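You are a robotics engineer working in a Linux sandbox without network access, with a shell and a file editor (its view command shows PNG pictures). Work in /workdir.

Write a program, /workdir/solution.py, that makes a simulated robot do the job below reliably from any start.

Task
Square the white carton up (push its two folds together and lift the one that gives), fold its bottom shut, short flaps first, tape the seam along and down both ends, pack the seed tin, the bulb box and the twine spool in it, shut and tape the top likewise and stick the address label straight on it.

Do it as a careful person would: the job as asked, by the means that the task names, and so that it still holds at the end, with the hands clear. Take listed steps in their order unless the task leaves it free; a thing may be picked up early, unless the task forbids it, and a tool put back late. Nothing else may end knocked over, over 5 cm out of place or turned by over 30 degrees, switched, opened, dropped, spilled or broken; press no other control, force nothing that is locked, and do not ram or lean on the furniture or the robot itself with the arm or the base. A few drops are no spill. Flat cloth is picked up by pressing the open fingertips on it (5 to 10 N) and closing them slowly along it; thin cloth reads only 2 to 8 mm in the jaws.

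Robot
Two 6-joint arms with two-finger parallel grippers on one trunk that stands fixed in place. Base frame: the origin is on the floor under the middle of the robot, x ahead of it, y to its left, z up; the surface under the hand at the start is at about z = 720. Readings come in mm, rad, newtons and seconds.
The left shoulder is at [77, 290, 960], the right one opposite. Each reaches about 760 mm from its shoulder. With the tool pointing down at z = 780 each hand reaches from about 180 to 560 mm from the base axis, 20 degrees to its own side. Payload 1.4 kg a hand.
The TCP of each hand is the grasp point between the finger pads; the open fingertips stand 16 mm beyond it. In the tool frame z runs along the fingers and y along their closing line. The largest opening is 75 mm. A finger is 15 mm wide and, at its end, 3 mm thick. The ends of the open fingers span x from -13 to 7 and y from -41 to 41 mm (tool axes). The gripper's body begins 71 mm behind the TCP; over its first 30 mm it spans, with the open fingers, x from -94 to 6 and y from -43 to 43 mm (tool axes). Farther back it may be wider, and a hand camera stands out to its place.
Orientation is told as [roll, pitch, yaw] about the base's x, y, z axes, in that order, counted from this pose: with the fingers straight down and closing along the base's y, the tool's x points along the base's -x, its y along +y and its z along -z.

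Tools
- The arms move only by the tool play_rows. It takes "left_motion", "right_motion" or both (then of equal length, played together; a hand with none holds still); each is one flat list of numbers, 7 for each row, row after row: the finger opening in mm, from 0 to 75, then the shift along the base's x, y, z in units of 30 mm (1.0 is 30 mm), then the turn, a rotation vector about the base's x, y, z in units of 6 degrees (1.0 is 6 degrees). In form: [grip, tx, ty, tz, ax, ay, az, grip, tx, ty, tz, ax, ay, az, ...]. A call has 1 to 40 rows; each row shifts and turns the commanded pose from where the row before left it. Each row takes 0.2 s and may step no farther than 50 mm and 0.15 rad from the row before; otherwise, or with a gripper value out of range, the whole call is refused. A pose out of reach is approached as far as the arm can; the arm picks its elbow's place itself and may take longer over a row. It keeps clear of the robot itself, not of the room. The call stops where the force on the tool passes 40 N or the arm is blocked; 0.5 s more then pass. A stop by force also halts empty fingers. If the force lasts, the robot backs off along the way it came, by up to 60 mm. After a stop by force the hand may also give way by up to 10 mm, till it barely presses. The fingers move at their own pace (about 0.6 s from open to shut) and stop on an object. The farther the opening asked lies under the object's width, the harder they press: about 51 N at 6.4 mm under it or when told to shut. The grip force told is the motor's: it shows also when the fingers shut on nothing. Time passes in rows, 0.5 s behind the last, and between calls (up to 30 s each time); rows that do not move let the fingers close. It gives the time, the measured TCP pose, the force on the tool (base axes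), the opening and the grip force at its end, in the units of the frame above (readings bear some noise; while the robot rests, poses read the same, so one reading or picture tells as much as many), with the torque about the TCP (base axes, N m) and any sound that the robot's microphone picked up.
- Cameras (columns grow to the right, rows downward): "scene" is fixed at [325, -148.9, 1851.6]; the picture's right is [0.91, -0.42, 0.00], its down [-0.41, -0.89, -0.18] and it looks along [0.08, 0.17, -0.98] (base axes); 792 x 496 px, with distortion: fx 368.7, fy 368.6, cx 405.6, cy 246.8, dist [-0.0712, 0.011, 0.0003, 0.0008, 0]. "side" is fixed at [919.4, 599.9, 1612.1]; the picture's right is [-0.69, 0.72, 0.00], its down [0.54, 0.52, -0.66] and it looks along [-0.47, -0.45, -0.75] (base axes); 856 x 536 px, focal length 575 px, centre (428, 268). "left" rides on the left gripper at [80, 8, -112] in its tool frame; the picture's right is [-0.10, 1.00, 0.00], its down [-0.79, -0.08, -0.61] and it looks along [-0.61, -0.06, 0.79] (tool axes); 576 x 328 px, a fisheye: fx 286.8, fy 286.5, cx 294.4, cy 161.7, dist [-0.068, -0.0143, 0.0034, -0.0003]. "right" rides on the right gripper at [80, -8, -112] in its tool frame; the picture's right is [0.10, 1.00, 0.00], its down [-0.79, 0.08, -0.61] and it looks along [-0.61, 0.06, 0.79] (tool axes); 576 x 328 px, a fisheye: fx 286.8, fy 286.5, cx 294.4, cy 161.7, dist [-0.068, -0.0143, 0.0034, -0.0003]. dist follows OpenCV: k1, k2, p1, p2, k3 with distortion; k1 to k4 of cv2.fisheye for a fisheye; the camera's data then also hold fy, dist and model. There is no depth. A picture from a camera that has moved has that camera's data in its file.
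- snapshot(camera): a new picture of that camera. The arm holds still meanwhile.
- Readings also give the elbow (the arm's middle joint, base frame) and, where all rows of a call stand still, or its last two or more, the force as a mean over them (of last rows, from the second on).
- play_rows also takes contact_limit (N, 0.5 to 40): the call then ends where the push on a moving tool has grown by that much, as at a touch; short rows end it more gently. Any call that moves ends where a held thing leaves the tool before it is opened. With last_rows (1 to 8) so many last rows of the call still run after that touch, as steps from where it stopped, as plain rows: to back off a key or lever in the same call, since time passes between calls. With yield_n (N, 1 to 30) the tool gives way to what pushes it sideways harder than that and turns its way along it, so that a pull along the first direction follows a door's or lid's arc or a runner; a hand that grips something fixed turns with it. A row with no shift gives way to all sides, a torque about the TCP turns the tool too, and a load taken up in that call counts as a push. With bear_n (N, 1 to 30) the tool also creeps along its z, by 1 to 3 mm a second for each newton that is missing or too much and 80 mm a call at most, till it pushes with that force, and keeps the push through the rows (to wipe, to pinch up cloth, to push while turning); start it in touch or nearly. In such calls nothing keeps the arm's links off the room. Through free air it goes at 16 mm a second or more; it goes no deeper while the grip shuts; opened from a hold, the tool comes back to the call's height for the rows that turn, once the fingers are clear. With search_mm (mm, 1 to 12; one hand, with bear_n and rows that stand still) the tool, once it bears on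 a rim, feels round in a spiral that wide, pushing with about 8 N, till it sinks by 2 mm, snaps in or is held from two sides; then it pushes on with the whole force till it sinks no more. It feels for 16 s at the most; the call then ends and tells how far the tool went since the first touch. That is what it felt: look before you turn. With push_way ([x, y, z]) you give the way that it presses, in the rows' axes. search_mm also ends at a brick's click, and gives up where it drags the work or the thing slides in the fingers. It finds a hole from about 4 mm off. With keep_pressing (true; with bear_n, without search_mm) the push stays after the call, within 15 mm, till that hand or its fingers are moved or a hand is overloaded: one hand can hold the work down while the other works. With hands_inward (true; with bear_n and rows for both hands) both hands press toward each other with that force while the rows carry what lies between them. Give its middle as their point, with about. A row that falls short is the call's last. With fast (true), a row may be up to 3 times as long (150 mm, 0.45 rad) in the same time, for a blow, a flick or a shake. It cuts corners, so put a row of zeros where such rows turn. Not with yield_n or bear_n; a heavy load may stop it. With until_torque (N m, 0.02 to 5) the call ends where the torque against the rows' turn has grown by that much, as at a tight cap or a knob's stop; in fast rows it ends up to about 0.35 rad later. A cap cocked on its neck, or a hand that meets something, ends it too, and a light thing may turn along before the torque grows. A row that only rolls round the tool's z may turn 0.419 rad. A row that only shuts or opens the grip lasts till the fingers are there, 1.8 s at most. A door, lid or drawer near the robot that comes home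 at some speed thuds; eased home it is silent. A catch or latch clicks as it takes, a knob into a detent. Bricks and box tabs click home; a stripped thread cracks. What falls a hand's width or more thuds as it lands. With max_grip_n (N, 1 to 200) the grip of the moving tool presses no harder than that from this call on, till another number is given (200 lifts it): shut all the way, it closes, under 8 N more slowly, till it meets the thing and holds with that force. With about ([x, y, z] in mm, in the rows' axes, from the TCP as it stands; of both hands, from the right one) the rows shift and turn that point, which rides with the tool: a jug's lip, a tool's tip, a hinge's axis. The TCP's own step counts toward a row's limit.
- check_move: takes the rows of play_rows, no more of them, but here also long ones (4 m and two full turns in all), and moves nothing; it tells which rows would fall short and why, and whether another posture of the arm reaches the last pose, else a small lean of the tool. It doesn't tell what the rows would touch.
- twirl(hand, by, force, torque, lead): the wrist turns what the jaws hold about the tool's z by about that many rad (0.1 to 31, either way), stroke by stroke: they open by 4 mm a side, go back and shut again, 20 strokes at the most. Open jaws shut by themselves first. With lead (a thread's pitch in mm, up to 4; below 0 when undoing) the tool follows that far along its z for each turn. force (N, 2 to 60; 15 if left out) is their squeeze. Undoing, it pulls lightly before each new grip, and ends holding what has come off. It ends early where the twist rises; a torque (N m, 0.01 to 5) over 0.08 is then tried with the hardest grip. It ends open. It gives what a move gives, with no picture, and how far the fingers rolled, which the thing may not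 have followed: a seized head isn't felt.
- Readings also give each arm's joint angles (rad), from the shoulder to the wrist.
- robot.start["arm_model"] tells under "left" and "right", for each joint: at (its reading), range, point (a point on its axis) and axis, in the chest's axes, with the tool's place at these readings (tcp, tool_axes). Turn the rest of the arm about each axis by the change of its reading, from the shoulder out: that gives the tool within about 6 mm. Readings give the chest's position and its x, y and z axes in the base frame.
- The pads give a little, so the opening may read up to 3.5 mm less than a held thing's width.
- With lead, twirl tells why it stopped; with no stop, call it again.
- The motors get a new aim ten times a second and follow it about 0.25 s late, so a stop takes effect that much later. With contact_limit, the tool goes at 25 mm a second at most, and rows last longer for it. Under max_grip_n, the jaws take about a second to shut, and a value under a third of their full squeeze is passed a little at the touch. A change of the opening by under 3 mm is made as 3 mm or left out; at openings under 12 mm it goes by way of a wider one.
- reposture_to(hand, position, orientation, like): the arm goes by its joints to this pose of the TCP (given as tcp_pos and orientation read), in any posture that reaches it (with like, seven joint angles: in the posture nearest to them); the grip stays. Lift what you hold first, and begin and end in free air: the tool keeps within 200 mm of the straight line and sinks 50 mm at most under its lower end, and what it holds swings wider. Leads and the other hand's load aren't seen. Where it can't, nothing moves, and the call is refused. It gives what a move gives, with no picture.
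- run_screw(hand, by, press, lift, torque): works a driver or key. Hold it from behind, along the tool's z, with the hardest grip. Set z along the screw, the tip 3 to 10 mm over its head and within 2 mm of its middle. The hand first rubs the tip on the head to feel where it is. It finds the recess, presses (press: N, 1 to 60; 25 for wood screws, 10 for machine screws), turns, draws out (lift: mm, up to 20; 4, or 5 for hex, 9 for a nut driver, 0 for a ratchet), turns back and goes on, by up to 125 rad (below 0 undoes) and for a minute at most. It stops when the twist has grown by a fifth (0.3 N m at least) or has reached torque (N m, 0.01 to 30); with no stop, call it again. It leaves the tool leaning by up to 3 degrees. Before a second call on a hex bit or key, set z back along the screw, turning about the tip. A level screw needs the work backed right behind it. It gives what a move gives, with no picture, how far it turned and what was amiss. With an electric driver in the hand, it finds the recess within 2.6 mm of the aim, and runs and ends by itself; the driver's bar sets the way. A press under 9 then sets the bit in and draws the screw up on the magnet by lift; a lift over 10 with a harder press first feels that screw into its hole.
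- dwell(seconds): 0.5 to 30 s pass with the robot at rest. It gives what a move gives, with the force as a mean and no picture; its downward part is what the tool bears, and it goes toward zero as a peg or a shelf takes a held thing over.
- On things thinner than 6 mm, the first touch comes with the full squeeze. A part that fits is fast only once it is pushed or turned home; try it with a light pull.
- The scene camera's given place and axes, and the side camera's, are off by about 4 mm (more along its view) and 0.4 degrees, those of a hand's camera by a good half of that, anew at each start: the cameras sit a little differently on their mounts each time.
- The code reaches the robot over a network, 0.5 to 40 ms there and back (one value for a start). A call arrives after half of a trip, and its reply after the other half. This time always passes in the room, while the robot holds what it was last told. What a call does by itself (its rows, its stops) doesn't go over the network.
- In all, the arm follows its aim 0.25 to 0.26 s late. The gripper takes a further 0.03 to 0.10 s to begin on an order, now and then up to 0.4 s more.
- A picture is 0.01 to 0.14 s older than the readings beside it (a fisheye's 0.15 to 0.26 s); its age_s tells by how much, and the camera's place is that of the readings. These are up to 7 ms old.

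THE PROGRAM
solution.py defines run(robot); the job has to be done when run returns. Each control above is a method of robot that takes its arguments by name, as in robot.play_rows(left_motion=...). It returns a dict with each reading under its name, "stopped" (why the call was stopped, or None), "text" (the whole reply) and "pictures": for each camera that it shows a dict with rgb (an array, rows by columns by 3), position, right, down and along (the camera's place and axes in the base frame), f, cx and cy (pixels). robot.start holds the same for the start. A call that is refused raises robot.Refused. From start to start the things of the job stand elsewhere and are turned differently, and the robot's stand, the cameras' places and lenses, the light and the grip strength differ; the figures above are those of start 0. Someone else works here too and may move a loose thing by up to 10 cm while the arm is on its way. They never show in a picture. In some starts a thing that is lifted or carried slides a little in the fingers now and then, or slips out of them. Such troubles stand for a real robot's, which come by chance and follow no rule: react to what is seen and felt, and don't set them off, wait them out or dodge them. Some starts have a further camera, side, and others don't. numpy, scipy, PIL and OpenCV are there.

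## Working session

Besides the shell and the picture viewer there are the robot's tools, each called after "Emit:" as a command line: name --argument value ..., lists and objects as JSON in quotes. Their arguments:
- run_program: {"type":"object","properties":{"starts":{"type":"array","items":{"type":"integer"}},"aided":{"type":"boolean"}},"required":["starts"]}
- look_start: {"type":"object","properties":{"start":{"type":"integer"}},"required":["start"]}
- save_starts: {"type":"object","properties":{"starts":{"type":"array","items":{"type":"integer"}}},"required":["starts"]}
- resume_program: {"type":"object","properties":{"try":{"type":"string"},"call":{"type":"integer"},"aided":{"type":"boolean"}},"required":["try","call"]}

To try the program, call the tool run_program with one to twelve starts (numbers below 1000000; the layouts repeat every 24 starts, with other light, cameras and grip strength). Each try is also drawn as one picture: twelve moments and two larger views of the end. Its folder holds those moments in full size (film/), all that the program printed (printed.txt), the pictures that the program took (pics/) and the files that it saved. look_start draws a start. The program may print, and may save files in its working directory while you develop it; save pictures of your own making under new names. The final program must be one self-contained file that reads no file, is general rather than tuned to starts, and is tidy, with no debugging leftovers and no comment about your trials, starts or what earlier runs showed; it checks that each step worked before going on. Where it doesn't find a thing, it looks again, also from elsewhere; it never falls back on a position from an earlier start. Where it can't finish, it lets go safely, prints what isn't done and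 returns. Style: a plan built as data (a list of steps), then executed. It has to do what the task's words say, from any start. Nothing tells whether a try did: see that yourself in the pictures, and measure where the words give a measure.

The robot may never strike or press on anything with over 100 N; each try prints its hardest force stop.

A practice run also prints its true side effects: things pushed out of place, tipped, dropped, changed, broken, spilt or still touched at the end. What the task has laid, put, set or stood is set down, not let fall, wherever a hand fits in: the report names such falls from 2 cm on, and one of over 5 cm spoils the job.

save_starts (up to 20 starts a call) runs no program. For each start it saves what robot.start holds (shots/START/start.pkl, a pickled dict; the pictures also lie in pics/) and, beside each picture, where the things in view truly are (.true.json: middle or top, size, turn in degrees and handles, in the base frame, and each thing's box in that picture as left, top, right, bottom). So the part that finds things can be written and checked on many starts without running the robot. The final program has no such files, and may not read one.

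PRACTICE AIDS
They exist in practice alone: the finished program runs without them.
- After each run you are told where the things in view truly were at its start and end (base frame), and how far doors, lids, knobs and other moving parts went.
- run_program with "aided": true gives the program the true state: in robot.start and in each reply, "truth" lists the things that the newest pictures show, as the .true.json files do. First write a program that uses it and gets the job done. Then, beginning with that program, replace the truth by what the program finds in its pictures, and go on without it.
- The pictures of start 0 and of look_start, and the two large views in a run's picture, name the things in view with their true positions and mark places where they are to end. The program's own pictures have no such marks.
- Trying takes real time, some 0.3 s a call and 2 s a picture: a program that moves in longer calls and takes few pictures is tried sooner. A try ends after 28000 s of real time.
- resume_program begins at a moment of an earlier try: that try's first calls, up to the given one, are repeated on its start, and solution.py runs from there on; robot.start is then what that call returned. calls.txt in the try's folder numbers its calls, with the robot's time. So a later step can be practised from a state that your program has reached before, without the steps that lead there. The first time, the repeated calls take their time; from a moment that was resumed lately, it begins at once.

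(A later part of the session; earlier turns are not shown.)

Emit:
run_program --starts '[145,146,125,126,127,134,136,137,138,139,140,141]'

```text
start 145: the program ran to its end; ended at 1571 s after 658 calls; force stops 0; side effects: none; picture: runs/104_start145/film.png
truly, at the start (base frame, mm): white carton middle [498.0, 91.0, 722.0], turned -101.0 degrees; seed tin middle [368.0, -335.0, 734.0], turned -170.0 degrees; white carton inside top [454.0, 100.0, 798.0], turned -101.0 degrees; bulb box middle [335.0, -456.0, 740.0], turned -159.0 degrees; twine spool middle [312.0, 447.0, 740.0], turned -155.0 degrees; address label middle [505.0, -320.0, 795.0], turned -90.0 degrees; white carton back bottom flap middle [383.0, -39.0, 731.0], turned to 0.0 degrees (shut 90.0, open 0.0); white carton left bottom flap middle [420.0, 137.0, 728.0], turned to 0.0 degrees (shut 90.0, open 0.0); white carton back wall middle [470.0, -56.0, 731.0], turned to 178.0 degrees (shut 90.0, open 0.0); white carton front bottom flap middle [410.0, 108.0, 722.0], turned to 0.0 degrees (shut 90.0, open 0.0); white carton left wall middle [503.0, 121.0, 728.0], turned to 2.0 degrees (shut 90.0, open 0.0); white carton back top flap middle [557.0, -73.0, 731.0], turned to 0.0 degrees (shut 90.0, open 0.0); red tape gun middle [464.0, 304.0, 749.0], turned 10.0 degrees; label feeder middle [531.0, -320.0, 757.0], turned -90.0 degrees; white carton left top flap middle [587.0, 105.0, 728.0], turned to 0.0 degrees (shut 90.0, open 0.0); white carton front top flap middle [585.0, 75.0, 722.0], turned to 0.0 degrees (shut 90.0, open 0.0)
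truly, at the end (base frame, mm): white carton middle [550.0, -19.0, 772.0], turned -131.0 degrees; seed tin middle [490.0, 89.0, 741.0], turned -132.0 degrees; white carton inside top [492.0, 32.0, 728.0], turned -131.0 degrees; bulb box middle [550.0, 33.0, 747.0], turned -132.0 degrees; twine spool middle [477.0, -13.0, 747.0], turned -106.0 degrees; address label middle [515.0, 16.0, 825.0], turned -41.0 degrees; red tape gun middle [462.0, 301.0, 749.0], turned 10.0 degrees
truly, parts that move: white carton back bottom flap turns from 90 (shut) to 0 (open) degrees: 0 at the start, -4.7 to 90.3 on the way, 90 at the end; white carton left bottom flap turns from 90 (shut) to 0 (open) degrees: 0 at the start, -0.5 to 112.1 on the way, 89.7 at the end; white carton back wall turns from 90 (shut) to 0 (open) degrees: 178 at the start, 45 to 178 on the way, 90.4 at the end; white carton front bottom flap turns from 90 (shut) to 0 (open) degrees: 0 at the start, -4.1 to 90.3 on the way, 90 at the end; white carton left wall turns from 90 (shut) to 0 (open) degrees: 2 at the start, 2 to 135 on the way, 89.6 at the end; white carton back top flap turns from 90 (shut) to 0 (open) degrees: 0 at the start, -4.4 to 90.3 on the way, 90.2 at the end; white carton left top flap turns from 90 (shut) to 0 (open) degrees: 0 at the start, -1.1 to 107.8 on the way, 89.9 at the end; white carton front top flap turns from 90 (shut) to 0 (open) degrees: 0 at the start, -0.5 to 90.3 on the way, 90.3 at the end
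Trying to pack the seed tin: the seed tin is not in the fingers.
Trying to pack the bulb box: stopped in row 8 (right hand): the held thing left the tool; the commanded pose is now the measured one.
The carton is packed, taped and labelled.

start 146: the program ran to its end; ended at 1737 s after 742 calls; force stops 0; side effects: none; picture: runs/104_start146/film.png
truly, at the start (base frame, mm): seed tin middle [529.0, -301.0, 734.0], turned 159.0 degrees; white carton inside top [451.0, 83.0, 798.0], turned -78.0 degrees; bulb box middle [563.0, -451.0, 740.0], turned -104.0 degrees; twine spool middle [387.0, 560.0, 740.0], turned 30.0 degrees; address label middle [658.0, -243.0, 795.0], turned -115.0 degrees; white carton left bottom flap middle [405.0, 104.0, 728.0], turned to 0.0 degrees (shut 90.0, open 0.0); white carton front bottom flap middle [408.0, 74.0, 722.0], turned to 0.0 degrees (shut 90.0, open 0.0); white carton left wall middle [488.0, 122.0, 728.0], turned to 2.0 degrees (shut 90.0, open 0.0); white carton back bottom flap middle [440.0, -73.0, 731.0], turned to 0.0 degrees (shut 90.0, open 0.0); white carton left top flap middle [571.0, 140.0, 728.0], turned to 0.0 degrees (shut 90.0, open 0.0); white carton back wall middle [527.0, -54.0, 731.0], turned to 178.0 degrees (shut 90.0, open 0.0); white carton front top flap middle [581.0, 112.0, 722.0], turned to 0.0 degrees (shut 90.0, open 0.0); label feeder middle [681.0, -254.0, 757.0], turned -115.0 degrees; white carton back top flap middle [614.0, -35.0, 731.0], turned to 0.0 degrees (shut 90.0, open 0.0); red tape gun middle [575.0, 375.0, 749.0], turned 7.0 degrees
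truly, at the end (base frame, mm): white carton middle [552.0, -20.0, 772.0], turned -134.0 degrees; seed tin middle [495.0, 90.0, 741.0], turned -133.0 degrees; white carton inside top [496.0, 33.0, 728.0], turned -134.0 degrees; bulb box middle [552.0, 32.0, 747.0], turned -133.0 degrees; twine spool middle [481.0, -11.0, 747.0], turned -53.0 degrees; address label middle [522.0, 15.0, 825.0], turned -43.0 degrees
truly, parts that move: white carton left bottom flap turns from 90 (shut) to 0 (open) degrees: 0 at the start, -0.7 to 113.9 on the way, 89.7 at the end; white carton front bottom flap turns from 90 (shut) to 0 (open) degrees: 0 at the start, -3.7 to 90.3 on the way, 90 at the end; white carton left wall turns from 90 (shut) to 0 (open) degrees: 2 at the start, 2 to 135 on the way, 89.7 at the end; white carton back bottom flap turns from 90 (shut) to 0 (open) degrees: 0 at the start, -4.9 to 90.3 on the way, 90 at the end; white carton left top flap turns from 90 (shut) to 0 (open) degrees: 0 at the start, -0.5 to 107.6 on the way, 89.7 at the end; white carton back wall turns from 90 (shut) to 0 (open) degrees: 178 at the start, 45 to 178 on the way, 90.3 at the end; white carton front top flap turns from 90 (shut) to 0 (open) degrees: 0 at the start, -1.1 to 90.3 on the way, 89.8 at the end; white carton back top flap turns from 90 (shut) to 0 (open) degrees: 0 at the start, -5.2 to 90.3 on the way, 89.7 at the end
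Trying to pack the twine spool: the left hand has no reach or no room.
Trying to pack the twine spool: the twine spool could not be taken.
Trying to stick the label on: the label stayed on the feeder.
The carton is packed, taped and labelled.

start 125: the program ran to its end; ended at 1689 s after 721 calls; force stops 0; side effects: none; picture: runs/104_start125/film.png
truly, at the start (base frame, mm): white carton middle [486.0, 2.0, 722.0], turned -82.0 degrees; seed tin middle [451.0, -375.0, 734.0], turned 19.0 degrees; white carton inside top [442.0, -5.0, 798.0], turned -82.0 degrees; bulb box middle [495.0, -510.0, 740.0], turned -162.0 degrees; twine spool middle [426.0, 403.0, 740.0], turned -136.0 degrees; address label middle [629.0, -378.0, 795.0], turned -114.0 degrees; white carton back bottom flap middle [420.0, -159.0, 731.0], turned to 0.0 degrees (shut 90.0, open 0.0); white carton back wall middle [508.0, -147.0, 731.0], turned to 178.0 degrees (shut 90.0, open 0.0); white carton front bottom flap middle [398.0, -11.0, 722.0], turned to 0.0 degrees (shut 90.0, open 0.0); white carton back top flap middle [596.0, -134.0, 731.0], turned to 0.0 degrees (shut 90.0, open 0.0); label feeder middle [653.0, -388.0, 757.0], turned -114.0 degrees; white carton left bottom flap middle [398.0, 20.0, 728.0], turned to 0.0 degrees (shut 90.0, open 0.0); white carton left wall middle [482.0, 32.0, 728.0], turned to 2.0 degrees (shut 90.0, open 0.0); white carton front top flap middle [574.0, 14.0, 722.0], turned to 0.0 degrees (shut 90.0, open 0.0)
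truly, at the end (base frame, mm): white carton middle [536.0, -37.0, 772.0], turned -134.0 degrees; seed tin middle [482.0, 75.0, 741.0], turned 47.0 degrees; white carton inside top [481.0, 17.0, 728.0], turned -134.0 degrees; bulb box middle [536.0, 16.0, 747.0], turned -137.0 degrees; twine spool middle [459.0, -25.0, 747.0], turned 9.0 degrees; address label middle [502.0, -3.0, 825.0], turned -46.0 degrees
truly, parts that move: white carton back bottom flap turns from 90 (shut) to 0 (open) degrees: 0 at the start, -6.7 to 90.3 on the way, 90 at the end; white carton back wall turns from 90 (shut) to 0 (open) degrees: 178 at the start, 45 to 178 on the way, 90.4 at the end; white carton front bottom flap turns from 90 (shut) to 0 (open) degrees: 0 at the start, -4.8 to 90.3 on the way, 90 at the end; white carton back top flap turns from 90 (shut) to 0 (open) degrees: 0 at the start, -11.5 to 90.3 on the way, 90.2 at the end; white carton left bottom flap turns from 90 (shut) to 0 (open) degrees: 0 at the start, -1.5 to 115.6 on the way, 89.7 at the end; white carton left wall turns from 90 (shut) to 0 (open) degrees: 2 at the start, 2 to 135 on the way, 89.6 at the end; white carton front top flap turns from 90 (shut) to 0 (open) degrees: 0 at the start, -2 to 90.3 on the way, 90.2 at the end; white carton left top flap turns from 90 (shut) to 0 (open) degrees: 0 at the start, -0.9 to 108.4 on the way, 89.9 at the end
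Trying to tape the bottom: the tape gun has slid in the fingers.
Trying to pack the bulb box: a finger came down on the bulb box.
The carton is packed, taped and labelled.

start 126: the program ran to its end; ended at 1577 s after 647 calls; force stops 0; side effects: none; picture: runs/104_start126/film.png
truly, at the start (base frame, mm): seed tin middle [413.0, -216.0, 734.0], turned -72.0 degrees; white carton inside top [385.0, 129.0, 798.0], turned -96.0 degrees; bulb box middle [447.0, -394.0, 740.0], turned 91.0 degrees; twine spool middle [469.0, 547.0, 740.0], turned 65.0 degrees; address label middle [522.0, -238.0, 795.0], turned -105.0 degrees; white carton left bottom flap middle [348.0, 163.0, 728.0], turned to 0.0 degrees (shut 90.0, open 0.0); white carton front bottom flap middle [341.0, 134.0, 722.0], turned to 0.0 degrees (shut 90.0, open 0.0); white carton left wall middle [432.0, 155.0, 728.0], turned to 2.0 degrees (shut 90.0, open 0.0); white carton left top flap middle [517.0, 146.0, 728.0], turned to 0.0 degrees (shut 90.0, open 0.0); white carton front top flap middle [518.0, 116.0, 722.0], turned to 0.0 degrees (shut 90.0, open 0.0); white carton back bottom flap middle [326.0, -15.0, 731.0], turned to 0.0 degrees (shut 90.0, open 0.0); white carton back wall middle [414.0, -24.0, 731.0], turned to 178.0 degrees (shut 90.0, open 0.0); white carton right bottom flap middle [327.0, -46.0, 724.0], turned to -0.0 degrees (shut 90.0, open 0.0); white carton right wall middle [411.0, -54.0, 724.0], turned to 2.0 degrees (shut 90.0, open 0.0); white carton back top flap middle [503.0, -33.0, 731.0], turned to 0.0 degrees (shut 90.0, open 0.0); red tape gun middle [580.0, 356.0, 749.0], turned 7.0 degrees
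truly, at the end (base frame, mm): white carton middle [530.0, 37.0, 772.0], turned -127.0 degrees; seed tin middle [461.0, 140.0, 741.0], turned 54.0 degrees; white carton inside top [468.0, 83.0, 728.0], turned -127.0 degrees; bulb box middle [530.0, 94.0, 747.0], turned 52.0 degrees; address label middle [491.0, 66.0, 825.0], turned -37.0 degrees
truly, parts that move: white carton left bottom flap turns from 90 (shut) to 0 (open) degrees: 0 at the start, -0.4 to 111.8 on the way, 89.7 at the end; white carton front bottom flap turns from 90 (shut) to 0 (open) degrees: 0 at the start, -4.6 to 90.3 on the way, 90 at the end; white carton left wall turns from 90 (shut) to 0 (open) degrees: 2 at the start, 2 to 135 on the way, 89.7 at the end; white carton left top flap turns from 90 (shut) to 0 (open) degrees: 0 at the start, -0.6 to 104.9 on the way, 89.9 at the end; white carton front top flap turns from 90 (shut) to 0 (open) degrees: 0 at the start, -0.6 to 90.3 on the way, 90.2 at the end; white carton back bottom flap turns from 90 (shut) to 0 (open) degrees: 0 at the start, -6.7 to 90.3 on the way, 90 at the end; white carton back wall turns from 90 (shut) to 0 (open) degrees: 178 at the start, 45 to 178 on the way, 90.3 at the end; white carton right bottom flap turns from 90 (shut) to 0 (open) degrees: -0 at the start, -1 to 104.2 on the way, 89.7 at the end
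The carton is packed, taped and labelled.

start 127: the program ran to its end; ended at 1540 s after 658 calls; force stops 0; side effects: none; picture: runs/104_start127/film.png
truly, at the start (base frame, mm): white carton middle [515.0, 53.0, 722.0], turned -87.0 degrees; seed tin middle [326.0, -227.0, 734.0], turned 20.0 degrees; white carton inside top [470.0, 51.0, 798.0], turned -87.0 degrees; bulb box middle [345.0, -427.0, 740.0], turned 106.0 degrees; twine spool middle [397.0, 501.0, 740.0], turned -17.0 degrees; address label middle [545.0, -335.0, 795.0], turned -88.0 degrees; white carton back bottom flap middle [434.0, -101.0, 731.0], turned to 0.0 degrees (shut 90.0, open 0.0); white carton right bottom flap middle [440.0, -131.0, 724.0], turned to -0.0 degrees (shut 90.0, open 0.0); white carton right wall middle [525.0, -127.0, 724.0], turned to 2.0 degrees (shut 90.0, open 0.0); white carton back wall middle [523.0, -96.0, 731.0], turned to 178.0 degrees (shut 90.0, open 0.0); white carton front bottom flap middle [426.0, 49.0, 722.0], turned to 0.0 degrees (shut 90.0, open 0.0); label feeder middle [571.0, -334.0, 757.0], turned -88.0 degrees; white carton left bottom flap middle [428.0, 79.0, 728.0], turned to 0.0 degrees (shut 90.0, open 0.0); white carton right top flap middle [609.0, -122.0, 724.0], turned to -0.0 degrees (shut 90.0, open 0.0); white carton back top flap middle [612.0, -91.0, 731.0], turned to 0.0 degrees (shut 90.0, open 0.0); white carton left wall middle [513.0, 84.0, 728.0], turned to 2.0 degrees (shut 90.0, open 0.0)
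truly, at the end (base frame, mm): seed tin middle [501.0, 65.0, 741.0], turned 45.0 degrees; white carton inside top [500.0, 8.0, 728.0], turned -135.0 degrees; bulb box middle [559.0, 7.0, 747.0], turned -137.0 degrees; twine spool middle [485.0, -37.0, 747.0], turned 80.0 degrees; address label middle [519.0, -6.0, 825.0], turned -44.0 degrees
truly, parts that move: white carton back bottom flap turns from 90 (shut) to 0 (open) degrees: 0 at the start, -3.1 to 90.3 on the way, 90 at the end; white carton right bottom flap turns from 90 (shut) to 0 (open) degrees: -0 at the start, -1.1 to 115.3 on the way, 89.7 at the end; white carton right wall turns from 90 (shut) to 0 (open) degrees: 2 at the start, 2 to 135 on the way, 89.7 at the end; white carton back wall turns from 90 (shut) to 0 (open) degrees: 178 at the start, 45 to 178 on the way, 90.3 at the end; white carton front bottom flap turns from 90 (shut) to 0 (open) degrees: 0 at the start, -2.6 to 90.3 on the way, 90 at the end; white carton left bottom flap turns from 90 (shut) to 0 (open) degrees: 0 at the start, -0.6 to 113.2 on the way, 89.7 at the end; white carton right top flap turns from 90 (shut) to 0 (open) degrees: -0 at the start, -0.8 to 115 on the way, 90 at the end; white carton back top flap turns from 90 (shut) to 0 (open) degrees: 0 at the start, -12.1 to 90.3 on the way, 90.2 at the end
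Trying to pack the bulb box: stopped in row 6 (right hand): the held thing left the tool; the commanded pose is now the measured one.
The carton is packed, taped and labelled.

start 134: the program ran to its end; ended at 1662 s after 706 calls; force stops 0; side effects: none; picture: runs/104_start134/film.png
truly, at the start (base frame, mm): seed tin middle [431.0, -195.0, 734.0], turned -176.0 degrees; white carton inside top [449.0, 141.0, 798.0], turned -73.0 degrees; bulb box middle [476.0, -299.0, 740.0], turned 103.0 degrees; twine spool middle [468.0, 534.0, 740.0], turned 74.0 degrees; address label middle [591.0, -242.0, 795.0], turned -105.0 degrees; red tape gun middle [577.0, 402.0, 749.0], turned 6.0 degrees; label feeder middle [617.0, -248.0, 757.0], turned -105.0 degrees; white carton left bottom flap middle [401.0, 159.0, 728.0], turned to 0.0 degrees (shut 90.0, open 0.0)
truly, at the end (base frame, mm): seed tin middle [504.0, 84.0, 741.0], turned 45.0 degrees; white carton inside top [499.0, 23.0, 728.0], turned -136.0 degrees; bulb box middle [558.0, 20.0, 747.0], turned 44.0 degrees; twine spool middle [481.0, -24.0, 747.0], turned -92.0 degrees; address label middle [519.0, -1.0, 825.0], turned -47.0 degrees
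truly, parts that move: white carton left bottom flap turns from 90 (shut) to 0 (open) degrees: 0 at the start, -1.4 to 114.2 on the way, 89.7 at the end; white carton left wall turns from 90 (shut) to 0 (open) degrees: 2 at the start, 2 to 135 on the way, 89.6 at the end; white carton left top flap turns from 90 (shut) to 0 (open) degrees: 0 at the start, -1.3 to 107.4 on the way, 89.9 at the end; white carton front top flap turns from 90 (shut) to 0 (open) degrees: 0 at the start, -1 to 90.3 on the way, 90.3 at the end; white carton front bottom flap turns from 90 (shut) to 0 (open) degrees: 0 at the start, -4.3 to 90.3 on the way, 90 at the end; white carton back wall turns from 90 (shut) to 0 (open) degrees: 178 at the start, 45 to 178 on the way, 90.4 at the end; white carton back top flap turns from 90 (shut) to 0 (open) degrees: 0 at the start, -1.9 to 90.3 on the way, 90.2 at the end; white carton back bottom flap turns from 90 (shut) to 0 (open) degrees: 0 at the start, -4.6 to 90.3 on the way, 90 at the end
Trying to tape the top: no tape comes off the gun.
The carton is packed, taped and labelled.

start 136: the program ran to its end; ended at 529 s after 238 calls; force stops 0; side effects: none; picture: runs/104_start136/film.png
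truly, at the start (base frame, mm): white carton middle [403.0, 30.0, 722.0], turned -95.0 degrees; seed tin middle [374.0, -306.0, 734.0], turned 46.0 degrees; white carton inside top [358.0, 34.0, 798.0], turned -95.0 degrees; bulb box middle [465.0, -540.0, 740.0], turned 153.0 degrees; twine spool middle [395.0, 365.0, 740.0], turned 92.0 degrees; address label middle [527.0, -316.0, 795.0], turned -89.0 degrees; white carton left bottom flap middle [321.0, 68.0, 728.0], turned to 0.0 degrees (shut 90.0, open 0.0); white carton front bottom flap middle [314.0, 38.0, 722.0], turned to 0.0 degrees (shut 90.0, open 0.0); white carton left wall middle [405.0, 60.0, 728.0], turned to 2.0 degrees (shut 90.0, open 0.0); white carton right bottom flap middle [302.0, -141.0, 724.0], turned to -0.0 degrees (shut 90.0, open 0.0); white carton back wall middle [389.0, -119.0, 731.0], turned to 178.0 degrees (shut 90.0, open 0.0); white carton back bottom flap middle [301.0, -111.0, 731.0], turned to 0.0 degrees (shut 90.0, open 0.0); white carton left top flap middle [490.0, 53.0, 728.0], turned to 0.0 degrees (shut 90.0, open 0.0); white carton back top flap middle [478.0, -127.0, 731.0], turned to 0.0 degrees (shut 90.0, open 0.0); white carton front top flap middle [491.0, 23.0, 722.0], turned to 0.0 degrees (shut 90.0, open 0.0); label feeder middle [553.0, -316.0, 757.0], turned -89.0 degrees
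truly, at the end (base frame, mm): white carton middle [549.0, 225.0, 722.0], turned -100.0 degrees; seed tin middle [374.0, -306.0, 734.0], turned 46.0 degrees; white carton inside top [505.0, 233.0, 799.0], turned -100.0 degrees; bulb box middle [465.0, -540.0, 740.0], turned 153.0 degrees; twine spool middle [395.0, 365.0, 740.0], turned 92.0 degrees; address label middle [527.0, -316.0, 795.0], turned -89.0 degrees; red tape gun middle [511.0, 471.0, 749.0], turned -44.0 degrees; white carton left bottom flap middle [471.0, 274.0, 751.0], turned to 0.4 degrees (shut 90.0, open 0.0)
truly, parts that move: white carton left bottom flap turns from 90 (shut) to 0 (open) degrees: 0 at the start, 0 to 0.6 on the way, 0.4 at the end; white carton front bottom flap turns from 90 (shut) to 0 (open) degrees: 0 at the start, -0.1 to 0.8 on the way, -0 at the end; white carton left wall turns from 90 (shut) to 0 (open) degrees: 2 at the start, 2 to 58.9 on the way, 20 at the end; white carton right bottom flap turns from 90 (shut) to 0 (open) degrees: -0 at the start, -0 to -0 on the way, -0 at the end; white carton back wall turns from 90 (shut) to 0 (open) degrees: 178 at the start, 121.1 to 178 on the way, 160 at the end; white carton back bottom flap turns from 90 (shut) to 0 (open) degrees: 0 at the start, 0 to 0 on the way, 0 at the end; white carton left top flap turns from 90 (shut) to 0 (open) degrees: 0 at the start, 0 to 0 on the way, -0 at the end; white carton back top flap turns from 90 (shut) to 0 (open) degrees: 0 at the start, 0 to 0 on the way, 0 at the end
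Trying to square the carton up: the carton did not open.
Trying to square the carton up: the right hand cannot reach [534. 209. 843.].
Trying to square the carton up: the right hand cannot reach [529. 175. 880.].
Trying to square the carton up: the right hand cannot reach [529. 184. 880.].
Trying to square the carton up: the right hand cannot reach [530. 191. 880.].
Trying to square the carton up: the right hand cannot reach [529. 195. 880.].
Not done: square the carton up; stand it bottom up; crease the short bottom flaps; fold the short bottom flaps; tuck the short bottom flaps in; fold the long bottom flaps; tape the bottom; line the carton up; turn it over; pack the seed tin; pack the bulb box; pack the twine spool; crease the short top flaps; fold the short top flaps; tuck the short top flaps in; fold the long top flaps; tape the top; put the tape gun back; stick the label on

start 137: the program ran to its end; ended at 1648 s after 700 calls; force stops 0; side effects: none; picture: runs/104_start137/film.png
truly, at the start (base frame, mm): white carton middle [530.0, 75.0, 722.0], turned -90.0 degrees; seed tin middle [461.0, -280.0, 734.0], turned 97.0 degrees; white carton inside top [485.0, 75.0, 798.0], turned -90.0 degrees; bulb box middle [460.0, -417.0, 740.0], turned 90.0 degrees; twine spool middle [387.0, 478.0, 740.0], turned -53.0 degrees; address label middle [605.0, -320.0, 795.0], turned -90.0 degrees; red tape gun middle [564.0, 304.0, 749.0], turned 10.0 degrees
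truly, at the end (base frame, mm): white carton middle [550.0, -44.0, 772.0], turned -132.0 degrees; seed tin middle [492.0, 64.0, 741.0], turned 48.0 degrees; white carton inside top [494.0, 7.0, 728.0], turned -132.0 degrees; bulb box middle [553.0, 10.0, 747.0], turned 45.0 degrees; twine spool middle [476.0, -36.0, 747.0], turned -8.0 degrees; address label middle [512.0, -11.0, 825.0], turned -42.0 degrees
truly, parts that move: white carton left wall turns from 90 (shut) to 0 (open) degrees: 2 at the start, 2 to 135 on the way, 89.6 at the end; white carton left bottom flap turns from 90 (shut) to 0 (open) degrees: 0 at the start, -0.5 to 114.8 on the way, 89.7 at the end; white carton left top flap turns from 90 (shut) to 0 (open) degrees: 0 at the start, -0.7 to 105.4 on the way, 90 at the end; white carton front bottom flap turns from 90 (shut) to 0 (open) degrees: 0 at the start, -5.8 to 90.3 on the way, 90 at the end; white carton front top flap turns from 90 (shut) to 0 (open) degrees: 0 at the start, -3 to 90.3 on the way, 90.3 at the end; white carton back wall turns from 90 (shut) to 0 (open) degrees: 178 at the start, 45 to 178 on the way, 90.4 at the end; white carton back bottom flap turns from 90 (shut) to 0 (open) degrees: 0 at the start, -5.8 to 90.3 on the way, 90 at the end; white carton back top flap turns from 90 (shut) to 0 (open) degrees: 0 at the start, -10.7 to 90.3 on the way, 90.2 at the end
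Trying to lay the tape gun ready: stopped in row 10 (left hand): the held thing left the tool; the commanded pose is now the measured one.
Trying to tape the top: no tape comes off the gun.
The carton is packed, taped and labelled.

start 138: the program ran to its end; ended at 1618 s after 677 calls; force stops 0; side effects: none; picture: runs/104_start138/film.png
truly, at the start (base frame, mm): seed tin middle [384.0, -275.0, 734.0], turned 5.0 degrees; white carton inside top [483.0, 81.0, 798.0], turned -117.0 degrees; bulb box middle [438.0, -444.0, 740.0], turned -64.0 degrees; twine spool middle [426.0, 423.0, 740.0], turned -83.0 degrees; address label middle [549.0, -276.0, 795.0], turned -106.0 degrees; white carton right bottom flap middle [367.0, -62.0, 724.0], turned to -0.0 degrees (shut 90.0, open 0.0); white carton back bottom flap middle [376.0, -33.0, 731.0], turned to 0.0 degrees (shut 90.0, open 0.0); white carton right wall middle [442.0, -100.0, 724.0], turned to 2.0 degrees (shut 90.0, open 0.0); white carton back wall middle [456.0, -73.0, 731.0], turned to 178.0 degrees (shut 90.0, open 0.0); white carton right top flap middle [518.0, -138.0, 724.0], turned to -0.0 degrees (shut 90.0, open 0.0); white carton back top flap middle [535.0, -113.0, 731.0], turned to 0.0 degrees (shut 90.0, open 0.0); white carton front bottom flap middle [444.0, 101.0, 722.0], turned to 0.0 degrees (shut 90.0, open 0.0); label feeder middle [574.0, -283.0, 757.0], turned -106.0 degrees; white carton left bottom flap middle [461.0, 126.0, 728.0], turned to 0.0 degrees (shut 90.0, open 0.0); white carton left wall middle [537.0, 88.0, 728.0], turned to 2.0 degrees (shut 90.0, open 0.0); red tape gun middle [565.0, 283.0, 749.0], turned 4.0 degrees
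truly, at the end (base frame, mm): seed tin middle [472.0, 87.0, 741.0], turned 48.0 degrees; white carton inside top [471.0, 27.0, 728.0], turned -134.0 degrees; bulb box middle [532.0, 30.0, 747.0], turned 44.0 degrees; twine spool middle [448.0, -15.0, 747.0], turned -145.0 degrees; address label middle [489.0, 8.0, 825.0], turned -43.0 degrees
truly, parts that move: white carton right bottom flap turns from 90 (shut) to 0 (open) degrees: -0 at the start, -1.3 to 105 on the way, 89.7 at the end; white carton back bottom flap turns from 90 (shut) to 0 (open) degrees: 0 at the start, -6.3 to 90.3 on the way, 90 at the end; white carton right wall turns from 90 (shut) to 0 (open) degrees: 2 at the start, 2 to 135 on the way, 89.6 at the end; white carton back wall turns from 90 (shut) to 0 (open) degrees: 178 at the start, 45 to 178 on the way, 90.4 at the end; white carton right top flap turns from 90 (shut) to 0 (open) degrees: -0 at the start, -2.5 to 113.7 on the way, 89.9 at the end; white carton back top flap turns from 90 (shut) to 0 (open) degrees: 0 at the start, -13.1 to 90.3 on the way, 90.2 at the end; white carton front bottom flap turns from 90 (shut) to 0 (open) degrees: 0 at the start, -4.6 to 90.3 on the way, 90 at the end; white carton left bottom flap turns from 90 (shut) to 0 (open) degrees: 0 at the start, -0.7 to 114.9 on the way, 89.7 at the end
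Trying to pack the seed tin: the seed tin is not in the fingers.
Trying to tape the top: the tape gun has slid in the fingers.
The carton is packed, taped and labelled.

start 139: the program ran to its end; ended at 1637 s after 687 calls; force stops 0; side effects: none; picture: runs/104_start139/film.png
truly, at the start (base frame, mm): white carton middle [504.0, 105.0, 722.0], turned -86.0 degrees; seed tin middle [418.0, -224.0, 734.0], turned -169.0 degrees; white carton inside top [460.0, 102.0, 798.0], turned -86.0 degrees; bulb box middle [420.0, -497.0, 740.0], turned 85.0 degrees; twine spool middle [372.0, 350.0, 740.0], turned 73.0 degrees; address label middle [603.0, -346.0, 795.0], turned -91.0 degrees; white carton left bottom flap middle [417.0, 129.0, 728.0], turned to 0.0 degrees (shut 90.0, open 0.0); white carton front bottom flap middle [416.0, 99.0, 722.0], turned to 0.0 degrees (shut 90.0, open 0.0); white carton left wall middle [502.0, 135.0, 728.0], turned to 2.0 degrees (shut 90.0, open 0.0); white carton back bottom flap middle [427.0, -51.0, 731.0], turned to 0.0 degrees (shut 90.0, open 0.0); white carton back wall middle [515.0, -44.0, 731.0], turned to 178.0 degrees (shut 90.0, open 0.0); white carton left top flap middle [587.0, 141.0, 728.0], turned to 0.0 degrees (shut 90.0, open 0.0); white carton front top flap middle [593.0, 112.0, 722.0], turned to 0.0 degrees (shut 90.0, open 0.0); red tape gun middle [578.0, 308.0, 749.0], turned 2.0 degrees; white carton back top flap middle [604.0, -38.0, 731.0], turned to 0.0 degrees (shut 90.0, open 0.0)
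truly, at the end (base frame, mm): white carton middle [538.0, -30.0, 772.0], turned -133.0 degrees; seed tin middle [480.0, 81.0, 741.0], turned 46.0 degrees; white carton inside top [482.0, 23.0, 728.0], turned -133.0 degrees; bulb box middle [538.0, 21.0, 747.0], turned 44.0 degrees; twine spool middle [461.0, -19.0, 747.0], turned 66.0 degrees; address label middle [504.0, 9.0, 825.0], turned -43.0 degrees
truly, parts that move: white carton left bottom flap turns from 90 (shut) to 0 (open) degrees: 0 at the start, -0.8 to 116.1 on the way, 89.7 at the end; white carton front bottom flap turns from 90 (shut) to 0 (open) degrees: 0 at the start, -6.8 to 90.3 on the way, 90 at the end; white carton left wall turns from 90 (shut) to 0 (open) degrees: 2 at the start, 2 to 135 on the way, 89.6 at the end; white carton back bottom flap turns from 90 (shut) to 0 (open) degrees: 0 at the start, -5.3 to 90.3 on the way, 90 at the end; white carton back wall turns from 90 (shut) to 0 (open) degrees: 178 at the start, 45 to 178 on the way, 90.4 at the end; white carton left top flap turns from 90 (shut) to 0 (open) degrees: 0 at the start, -0.7 to 105.7 on the way, 89.9 at the end; white carton front top flap turns from 90 (shut) to 0 (open) degrees: 0 at the start, -1.9 to 90.3 on the way, 90.2 at the end; white carton back top flap turns from 90 (shut) to 0 (open) degrees: 0 at the start, -10.9 to 90.3 on the way, 90.2 at the end
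Trying to square the carton up: the carton did not open.
The carton is packed, taped and labelled.

start 140: the program ran to its end; ended at 787 s after 358 calls; force stops 0; side effects: none; picture: runs/104_start140/film.png
truly, at the start (base frame, mm): seed tin middle [421.0, -210.0, 734.0], turned 130.0 degrees; white carton inside top [450.0, 133.0, 798.0], turned -75.0 degrees; bulb box middle [541.0, -355.0, 740.0], turned -1.0 degrees; twine spool middle [385.0, 500.0, 740.0], turned 27.0 degrees; address label middle [630.0, -208.0, 795.0], turned -64.0 degrees; white carton left bottom flap middle [404.0, 152.0, 728.0], turned to 0.0 degrees (shut 90.0, open 0.0); white carton front bottom flap middle [408.0, 122.0, 722.0], turned to 0.0 degrees (shut 90.0, open 0.0); white carton left wall middle [486.0, 174.0, 728.0], turned to 2.0 degrees (shut 90.0, open 0.0); white carton back bottom flap middle [446.0, -23.0, 731.0], turned to 0.0 degrees (shut 90.0, open 0.0); white carton left top flap middle [568.0, 195.0, 728.0], turned to 0.0 degrees (shut 90.0, open 0.0); white carton front top flap middle [579.0, 167.0, 722.0], turned to 0.0 degrees (shut 90.0, open 0.0); white carton back wall middle [532.0, 0.0, 731.0], turned to 178.0 degrees (shut 90.0, open 0.0); white carton right bottom flap middle [457.0, -51.0, 724.0], turned to -0.0 degrees (shut 90.0, open 0.0); white carton back top flap middle [618.0, 22.0, 731.0], turned to 0.0 degrees (shut 90.0, open 0.0); red tape gun middle [603.0, 364.0, 749.0], turned -5.0 degrees
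truly, at the end (base frame, mm): seed tin middle [405.0, -323.0, 734.0], turned -90.0 degrees; white carton inside top [494.0, 22.0, 891.0], turned -134.0 degrees; bulb box middle [541.0, -355.0, 740.0], turned -1.0 degrees; twine spool middle [385.0, 500.0, 740.0], turned 27.0 degrees; address label middle [630.0, -208.0, 795.0], turned -64.0 degrees
truly, parts that move: white carton left bottom flap turns from 90 (shut) to 0 (open) degrees: 0 at the start, 0 to 114.8 on the way, 90 at the end; white carton front bottom flap turns from 90 (shut) to 0 (open) degrees: 0 at the start, -5.1 to 90.3 on the way, 90.2 at the end; white carton left wall turns from 90 (shut) to 0 (open) degrees: 2 at the start, 2 to 135 on the way, 89.6 at the end; white carton back bottom flap turns from 90 (shut) to 0 (open) degrees: 0 at the start, -6.3 to 90.3 on the way, 90.3 at the end; white carton left top flap turns from 90 (shut) to 0 (open) degrees: 0 at the start, 0 to 0 on the way, 0 at the end; white carton front top flap turns from 90 (shut) to 0 (open) degrees: 0 at the start, -0.2 to 7.1 on the way, 1 at the end; white carton back wall turns from 90 (shut) to 0 (open) degrees: 178 at the start, 45 to 178 on the way, 90.4 at the end; white carton right bottom flap turns from 90 (shut) to 0 (open) degrees: -0 at the start, -0.6 to 120.9 on the way, 90 at the end
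Trying to make room beside the seed tin: stopped in row 6 (right hand): the held thing left the tool; the commanded pose is now the measured one.
Laying the tape gun down: stopped in row 32 (left hand): the held thing left the tool; the commanded pose is now the measured one.
Trying to tape the bottom: the left hand has no reach or no room.
Trying to tape the bottom: the left hand has no reach or no room.
Trying to tape the bottom: the left hand has no reach or no room.
Trying to tape the bottom: the left hand has no reach or no room.
Trying to tape the bottom: the left hand has no reach or no room.
Trying to tape the bottom: the left hand has no reach or no room.
Not done: tape the bottom; line the carton up; turn it over; pack the seed tin; pack the bulb box; pack the twine spool; crease the short top flaps; fold the short top flaps; tuck the short top flaps in; fold the long top flaps; tape the top; put the tape gun back; stick the label on

start 141: the program ran to its end; ended at 1651 s after 685 calls; force stops 0; side effects: none; picture: runs/104_start141/film.png
truly, at the start (base frame, mm): white carton middle [451.0, 109.0, 722.0], turned -12.0 degrees; seed tin middle [434.0, -164.0, 734.0], turned 99.0 degrees; white carton inside top [442.0, 65.0, 798.0], turned -12.0 degrees; bulb box middle [419.0, -459.0, 740.0], turned -116.0 degrees; twine spool middle [430.0, 461.0, 740.0], turned -89.0 degrees; address label middle [577.0, -232.0, 795.0], turned -122.0 degrees; white carton left wall middle [421.0, 115.0, 728.0], turned to 2.0 degrees (shut 90.0, open 0.0); white carton left top flap middle [438.0, 198.0, 728.0], turned to 0.0 degrees (shut 90.0, open 0.0); white carton left bottom flap middle [404.0, 31.0, 728.0], turned to 0.0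 degrees (shut 90.0, open 0.0); white carton front bottom flap middle [433.0, 22.0, 722.0], turned to 0.0 degrees (shut 90.0, open 0.0); white carton front top flap middle [468.0, 196.0, 722.0], turned to 0.0 degrees (shut 90.0, open 0.0); label feeder middle [599.0, -245.0, 757.0], turned -122.0 degrees; red tape gun middle [514.0, 304.0, 749.0], turned 10.0 degrees; white carton back bottom flap middle [580.0, -8.0, 731.0], turned to 0.0 degrees (shut 90.0, open 0.0); white carton back wall middle [598.0, 79.0, 731.0], turned to 178.0 degrees (shut 90.0, open 0.0); white carton back top flap middle [615.0, 166.0, 731.0], turned to 0.0 degrees (shut 90.0, open 0.0)
truly, at the end (base frame, mm): white carton middle [542.0, -30.0, 772.0], turned -134.0 degrees; seed tin middle [488.0, 82.0, 741.0], turned -133.0 degrees; white carton inside top [487.0, 23.0, 728.0], turned -134.0 degrees; bulb box middle [545.0, 21.0, 747.0], turned -134.0 degrees; twine spool middle [466.0, -24.0, 747.0], turned -106.0 degrees; address label middle [519.0, -3.0, 825.0], turned -46.0 degrees
truly, parts that move: white carton left wall turns from 90 (shut) to 0 (open) degrees: 2 at the start, 2 to 135 on the way, 89.6 at the end; white carton left top flap turns from 90 (shut) to 0 (open) degrees: 0 at the start, -0.6 to 104.5 on the way, 89.9 at the end; white carton left bottom flap turns from 90 (shut) to 0 (open) degrees: 0 at the start, -0.9 to 112.5 on the way, 89.7 at the end; white carton front bottom flap turns from 90 (shut) to 0 (open) degrees: 0 at the start, -3.3 to 90.3 on the way, 90 at the end; white carton front top flap turns from 90 (shut) to 0 (open) degrees: 0 at the start, -0.3 to 90.3 on the way, 90.3 at the end; white carton back bottom flap turns from 90 (shut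) to 0 (open) degrees: 0 at the start, -4.2 to 90.3 on the way, 90 at the end; white carton back wall turns from 90 (shut) to 0 (open) degrees: 178 at the start, 45 to 178 on the way, 90.4 at the end; white carton back top flap turns from 90 (shut) to 0 (open) degrees: 0 at the start, -17.6 to 90.3 on the way, 90.1 at the end
Trying to pack the bulb box: stopped in row 6 (right hand): the held thing left the tool; the commanded pose is now the measured one.
Trying to tape the top: the tape gun has slid in the fingers.
The carton is packed, taped and labelled.
```

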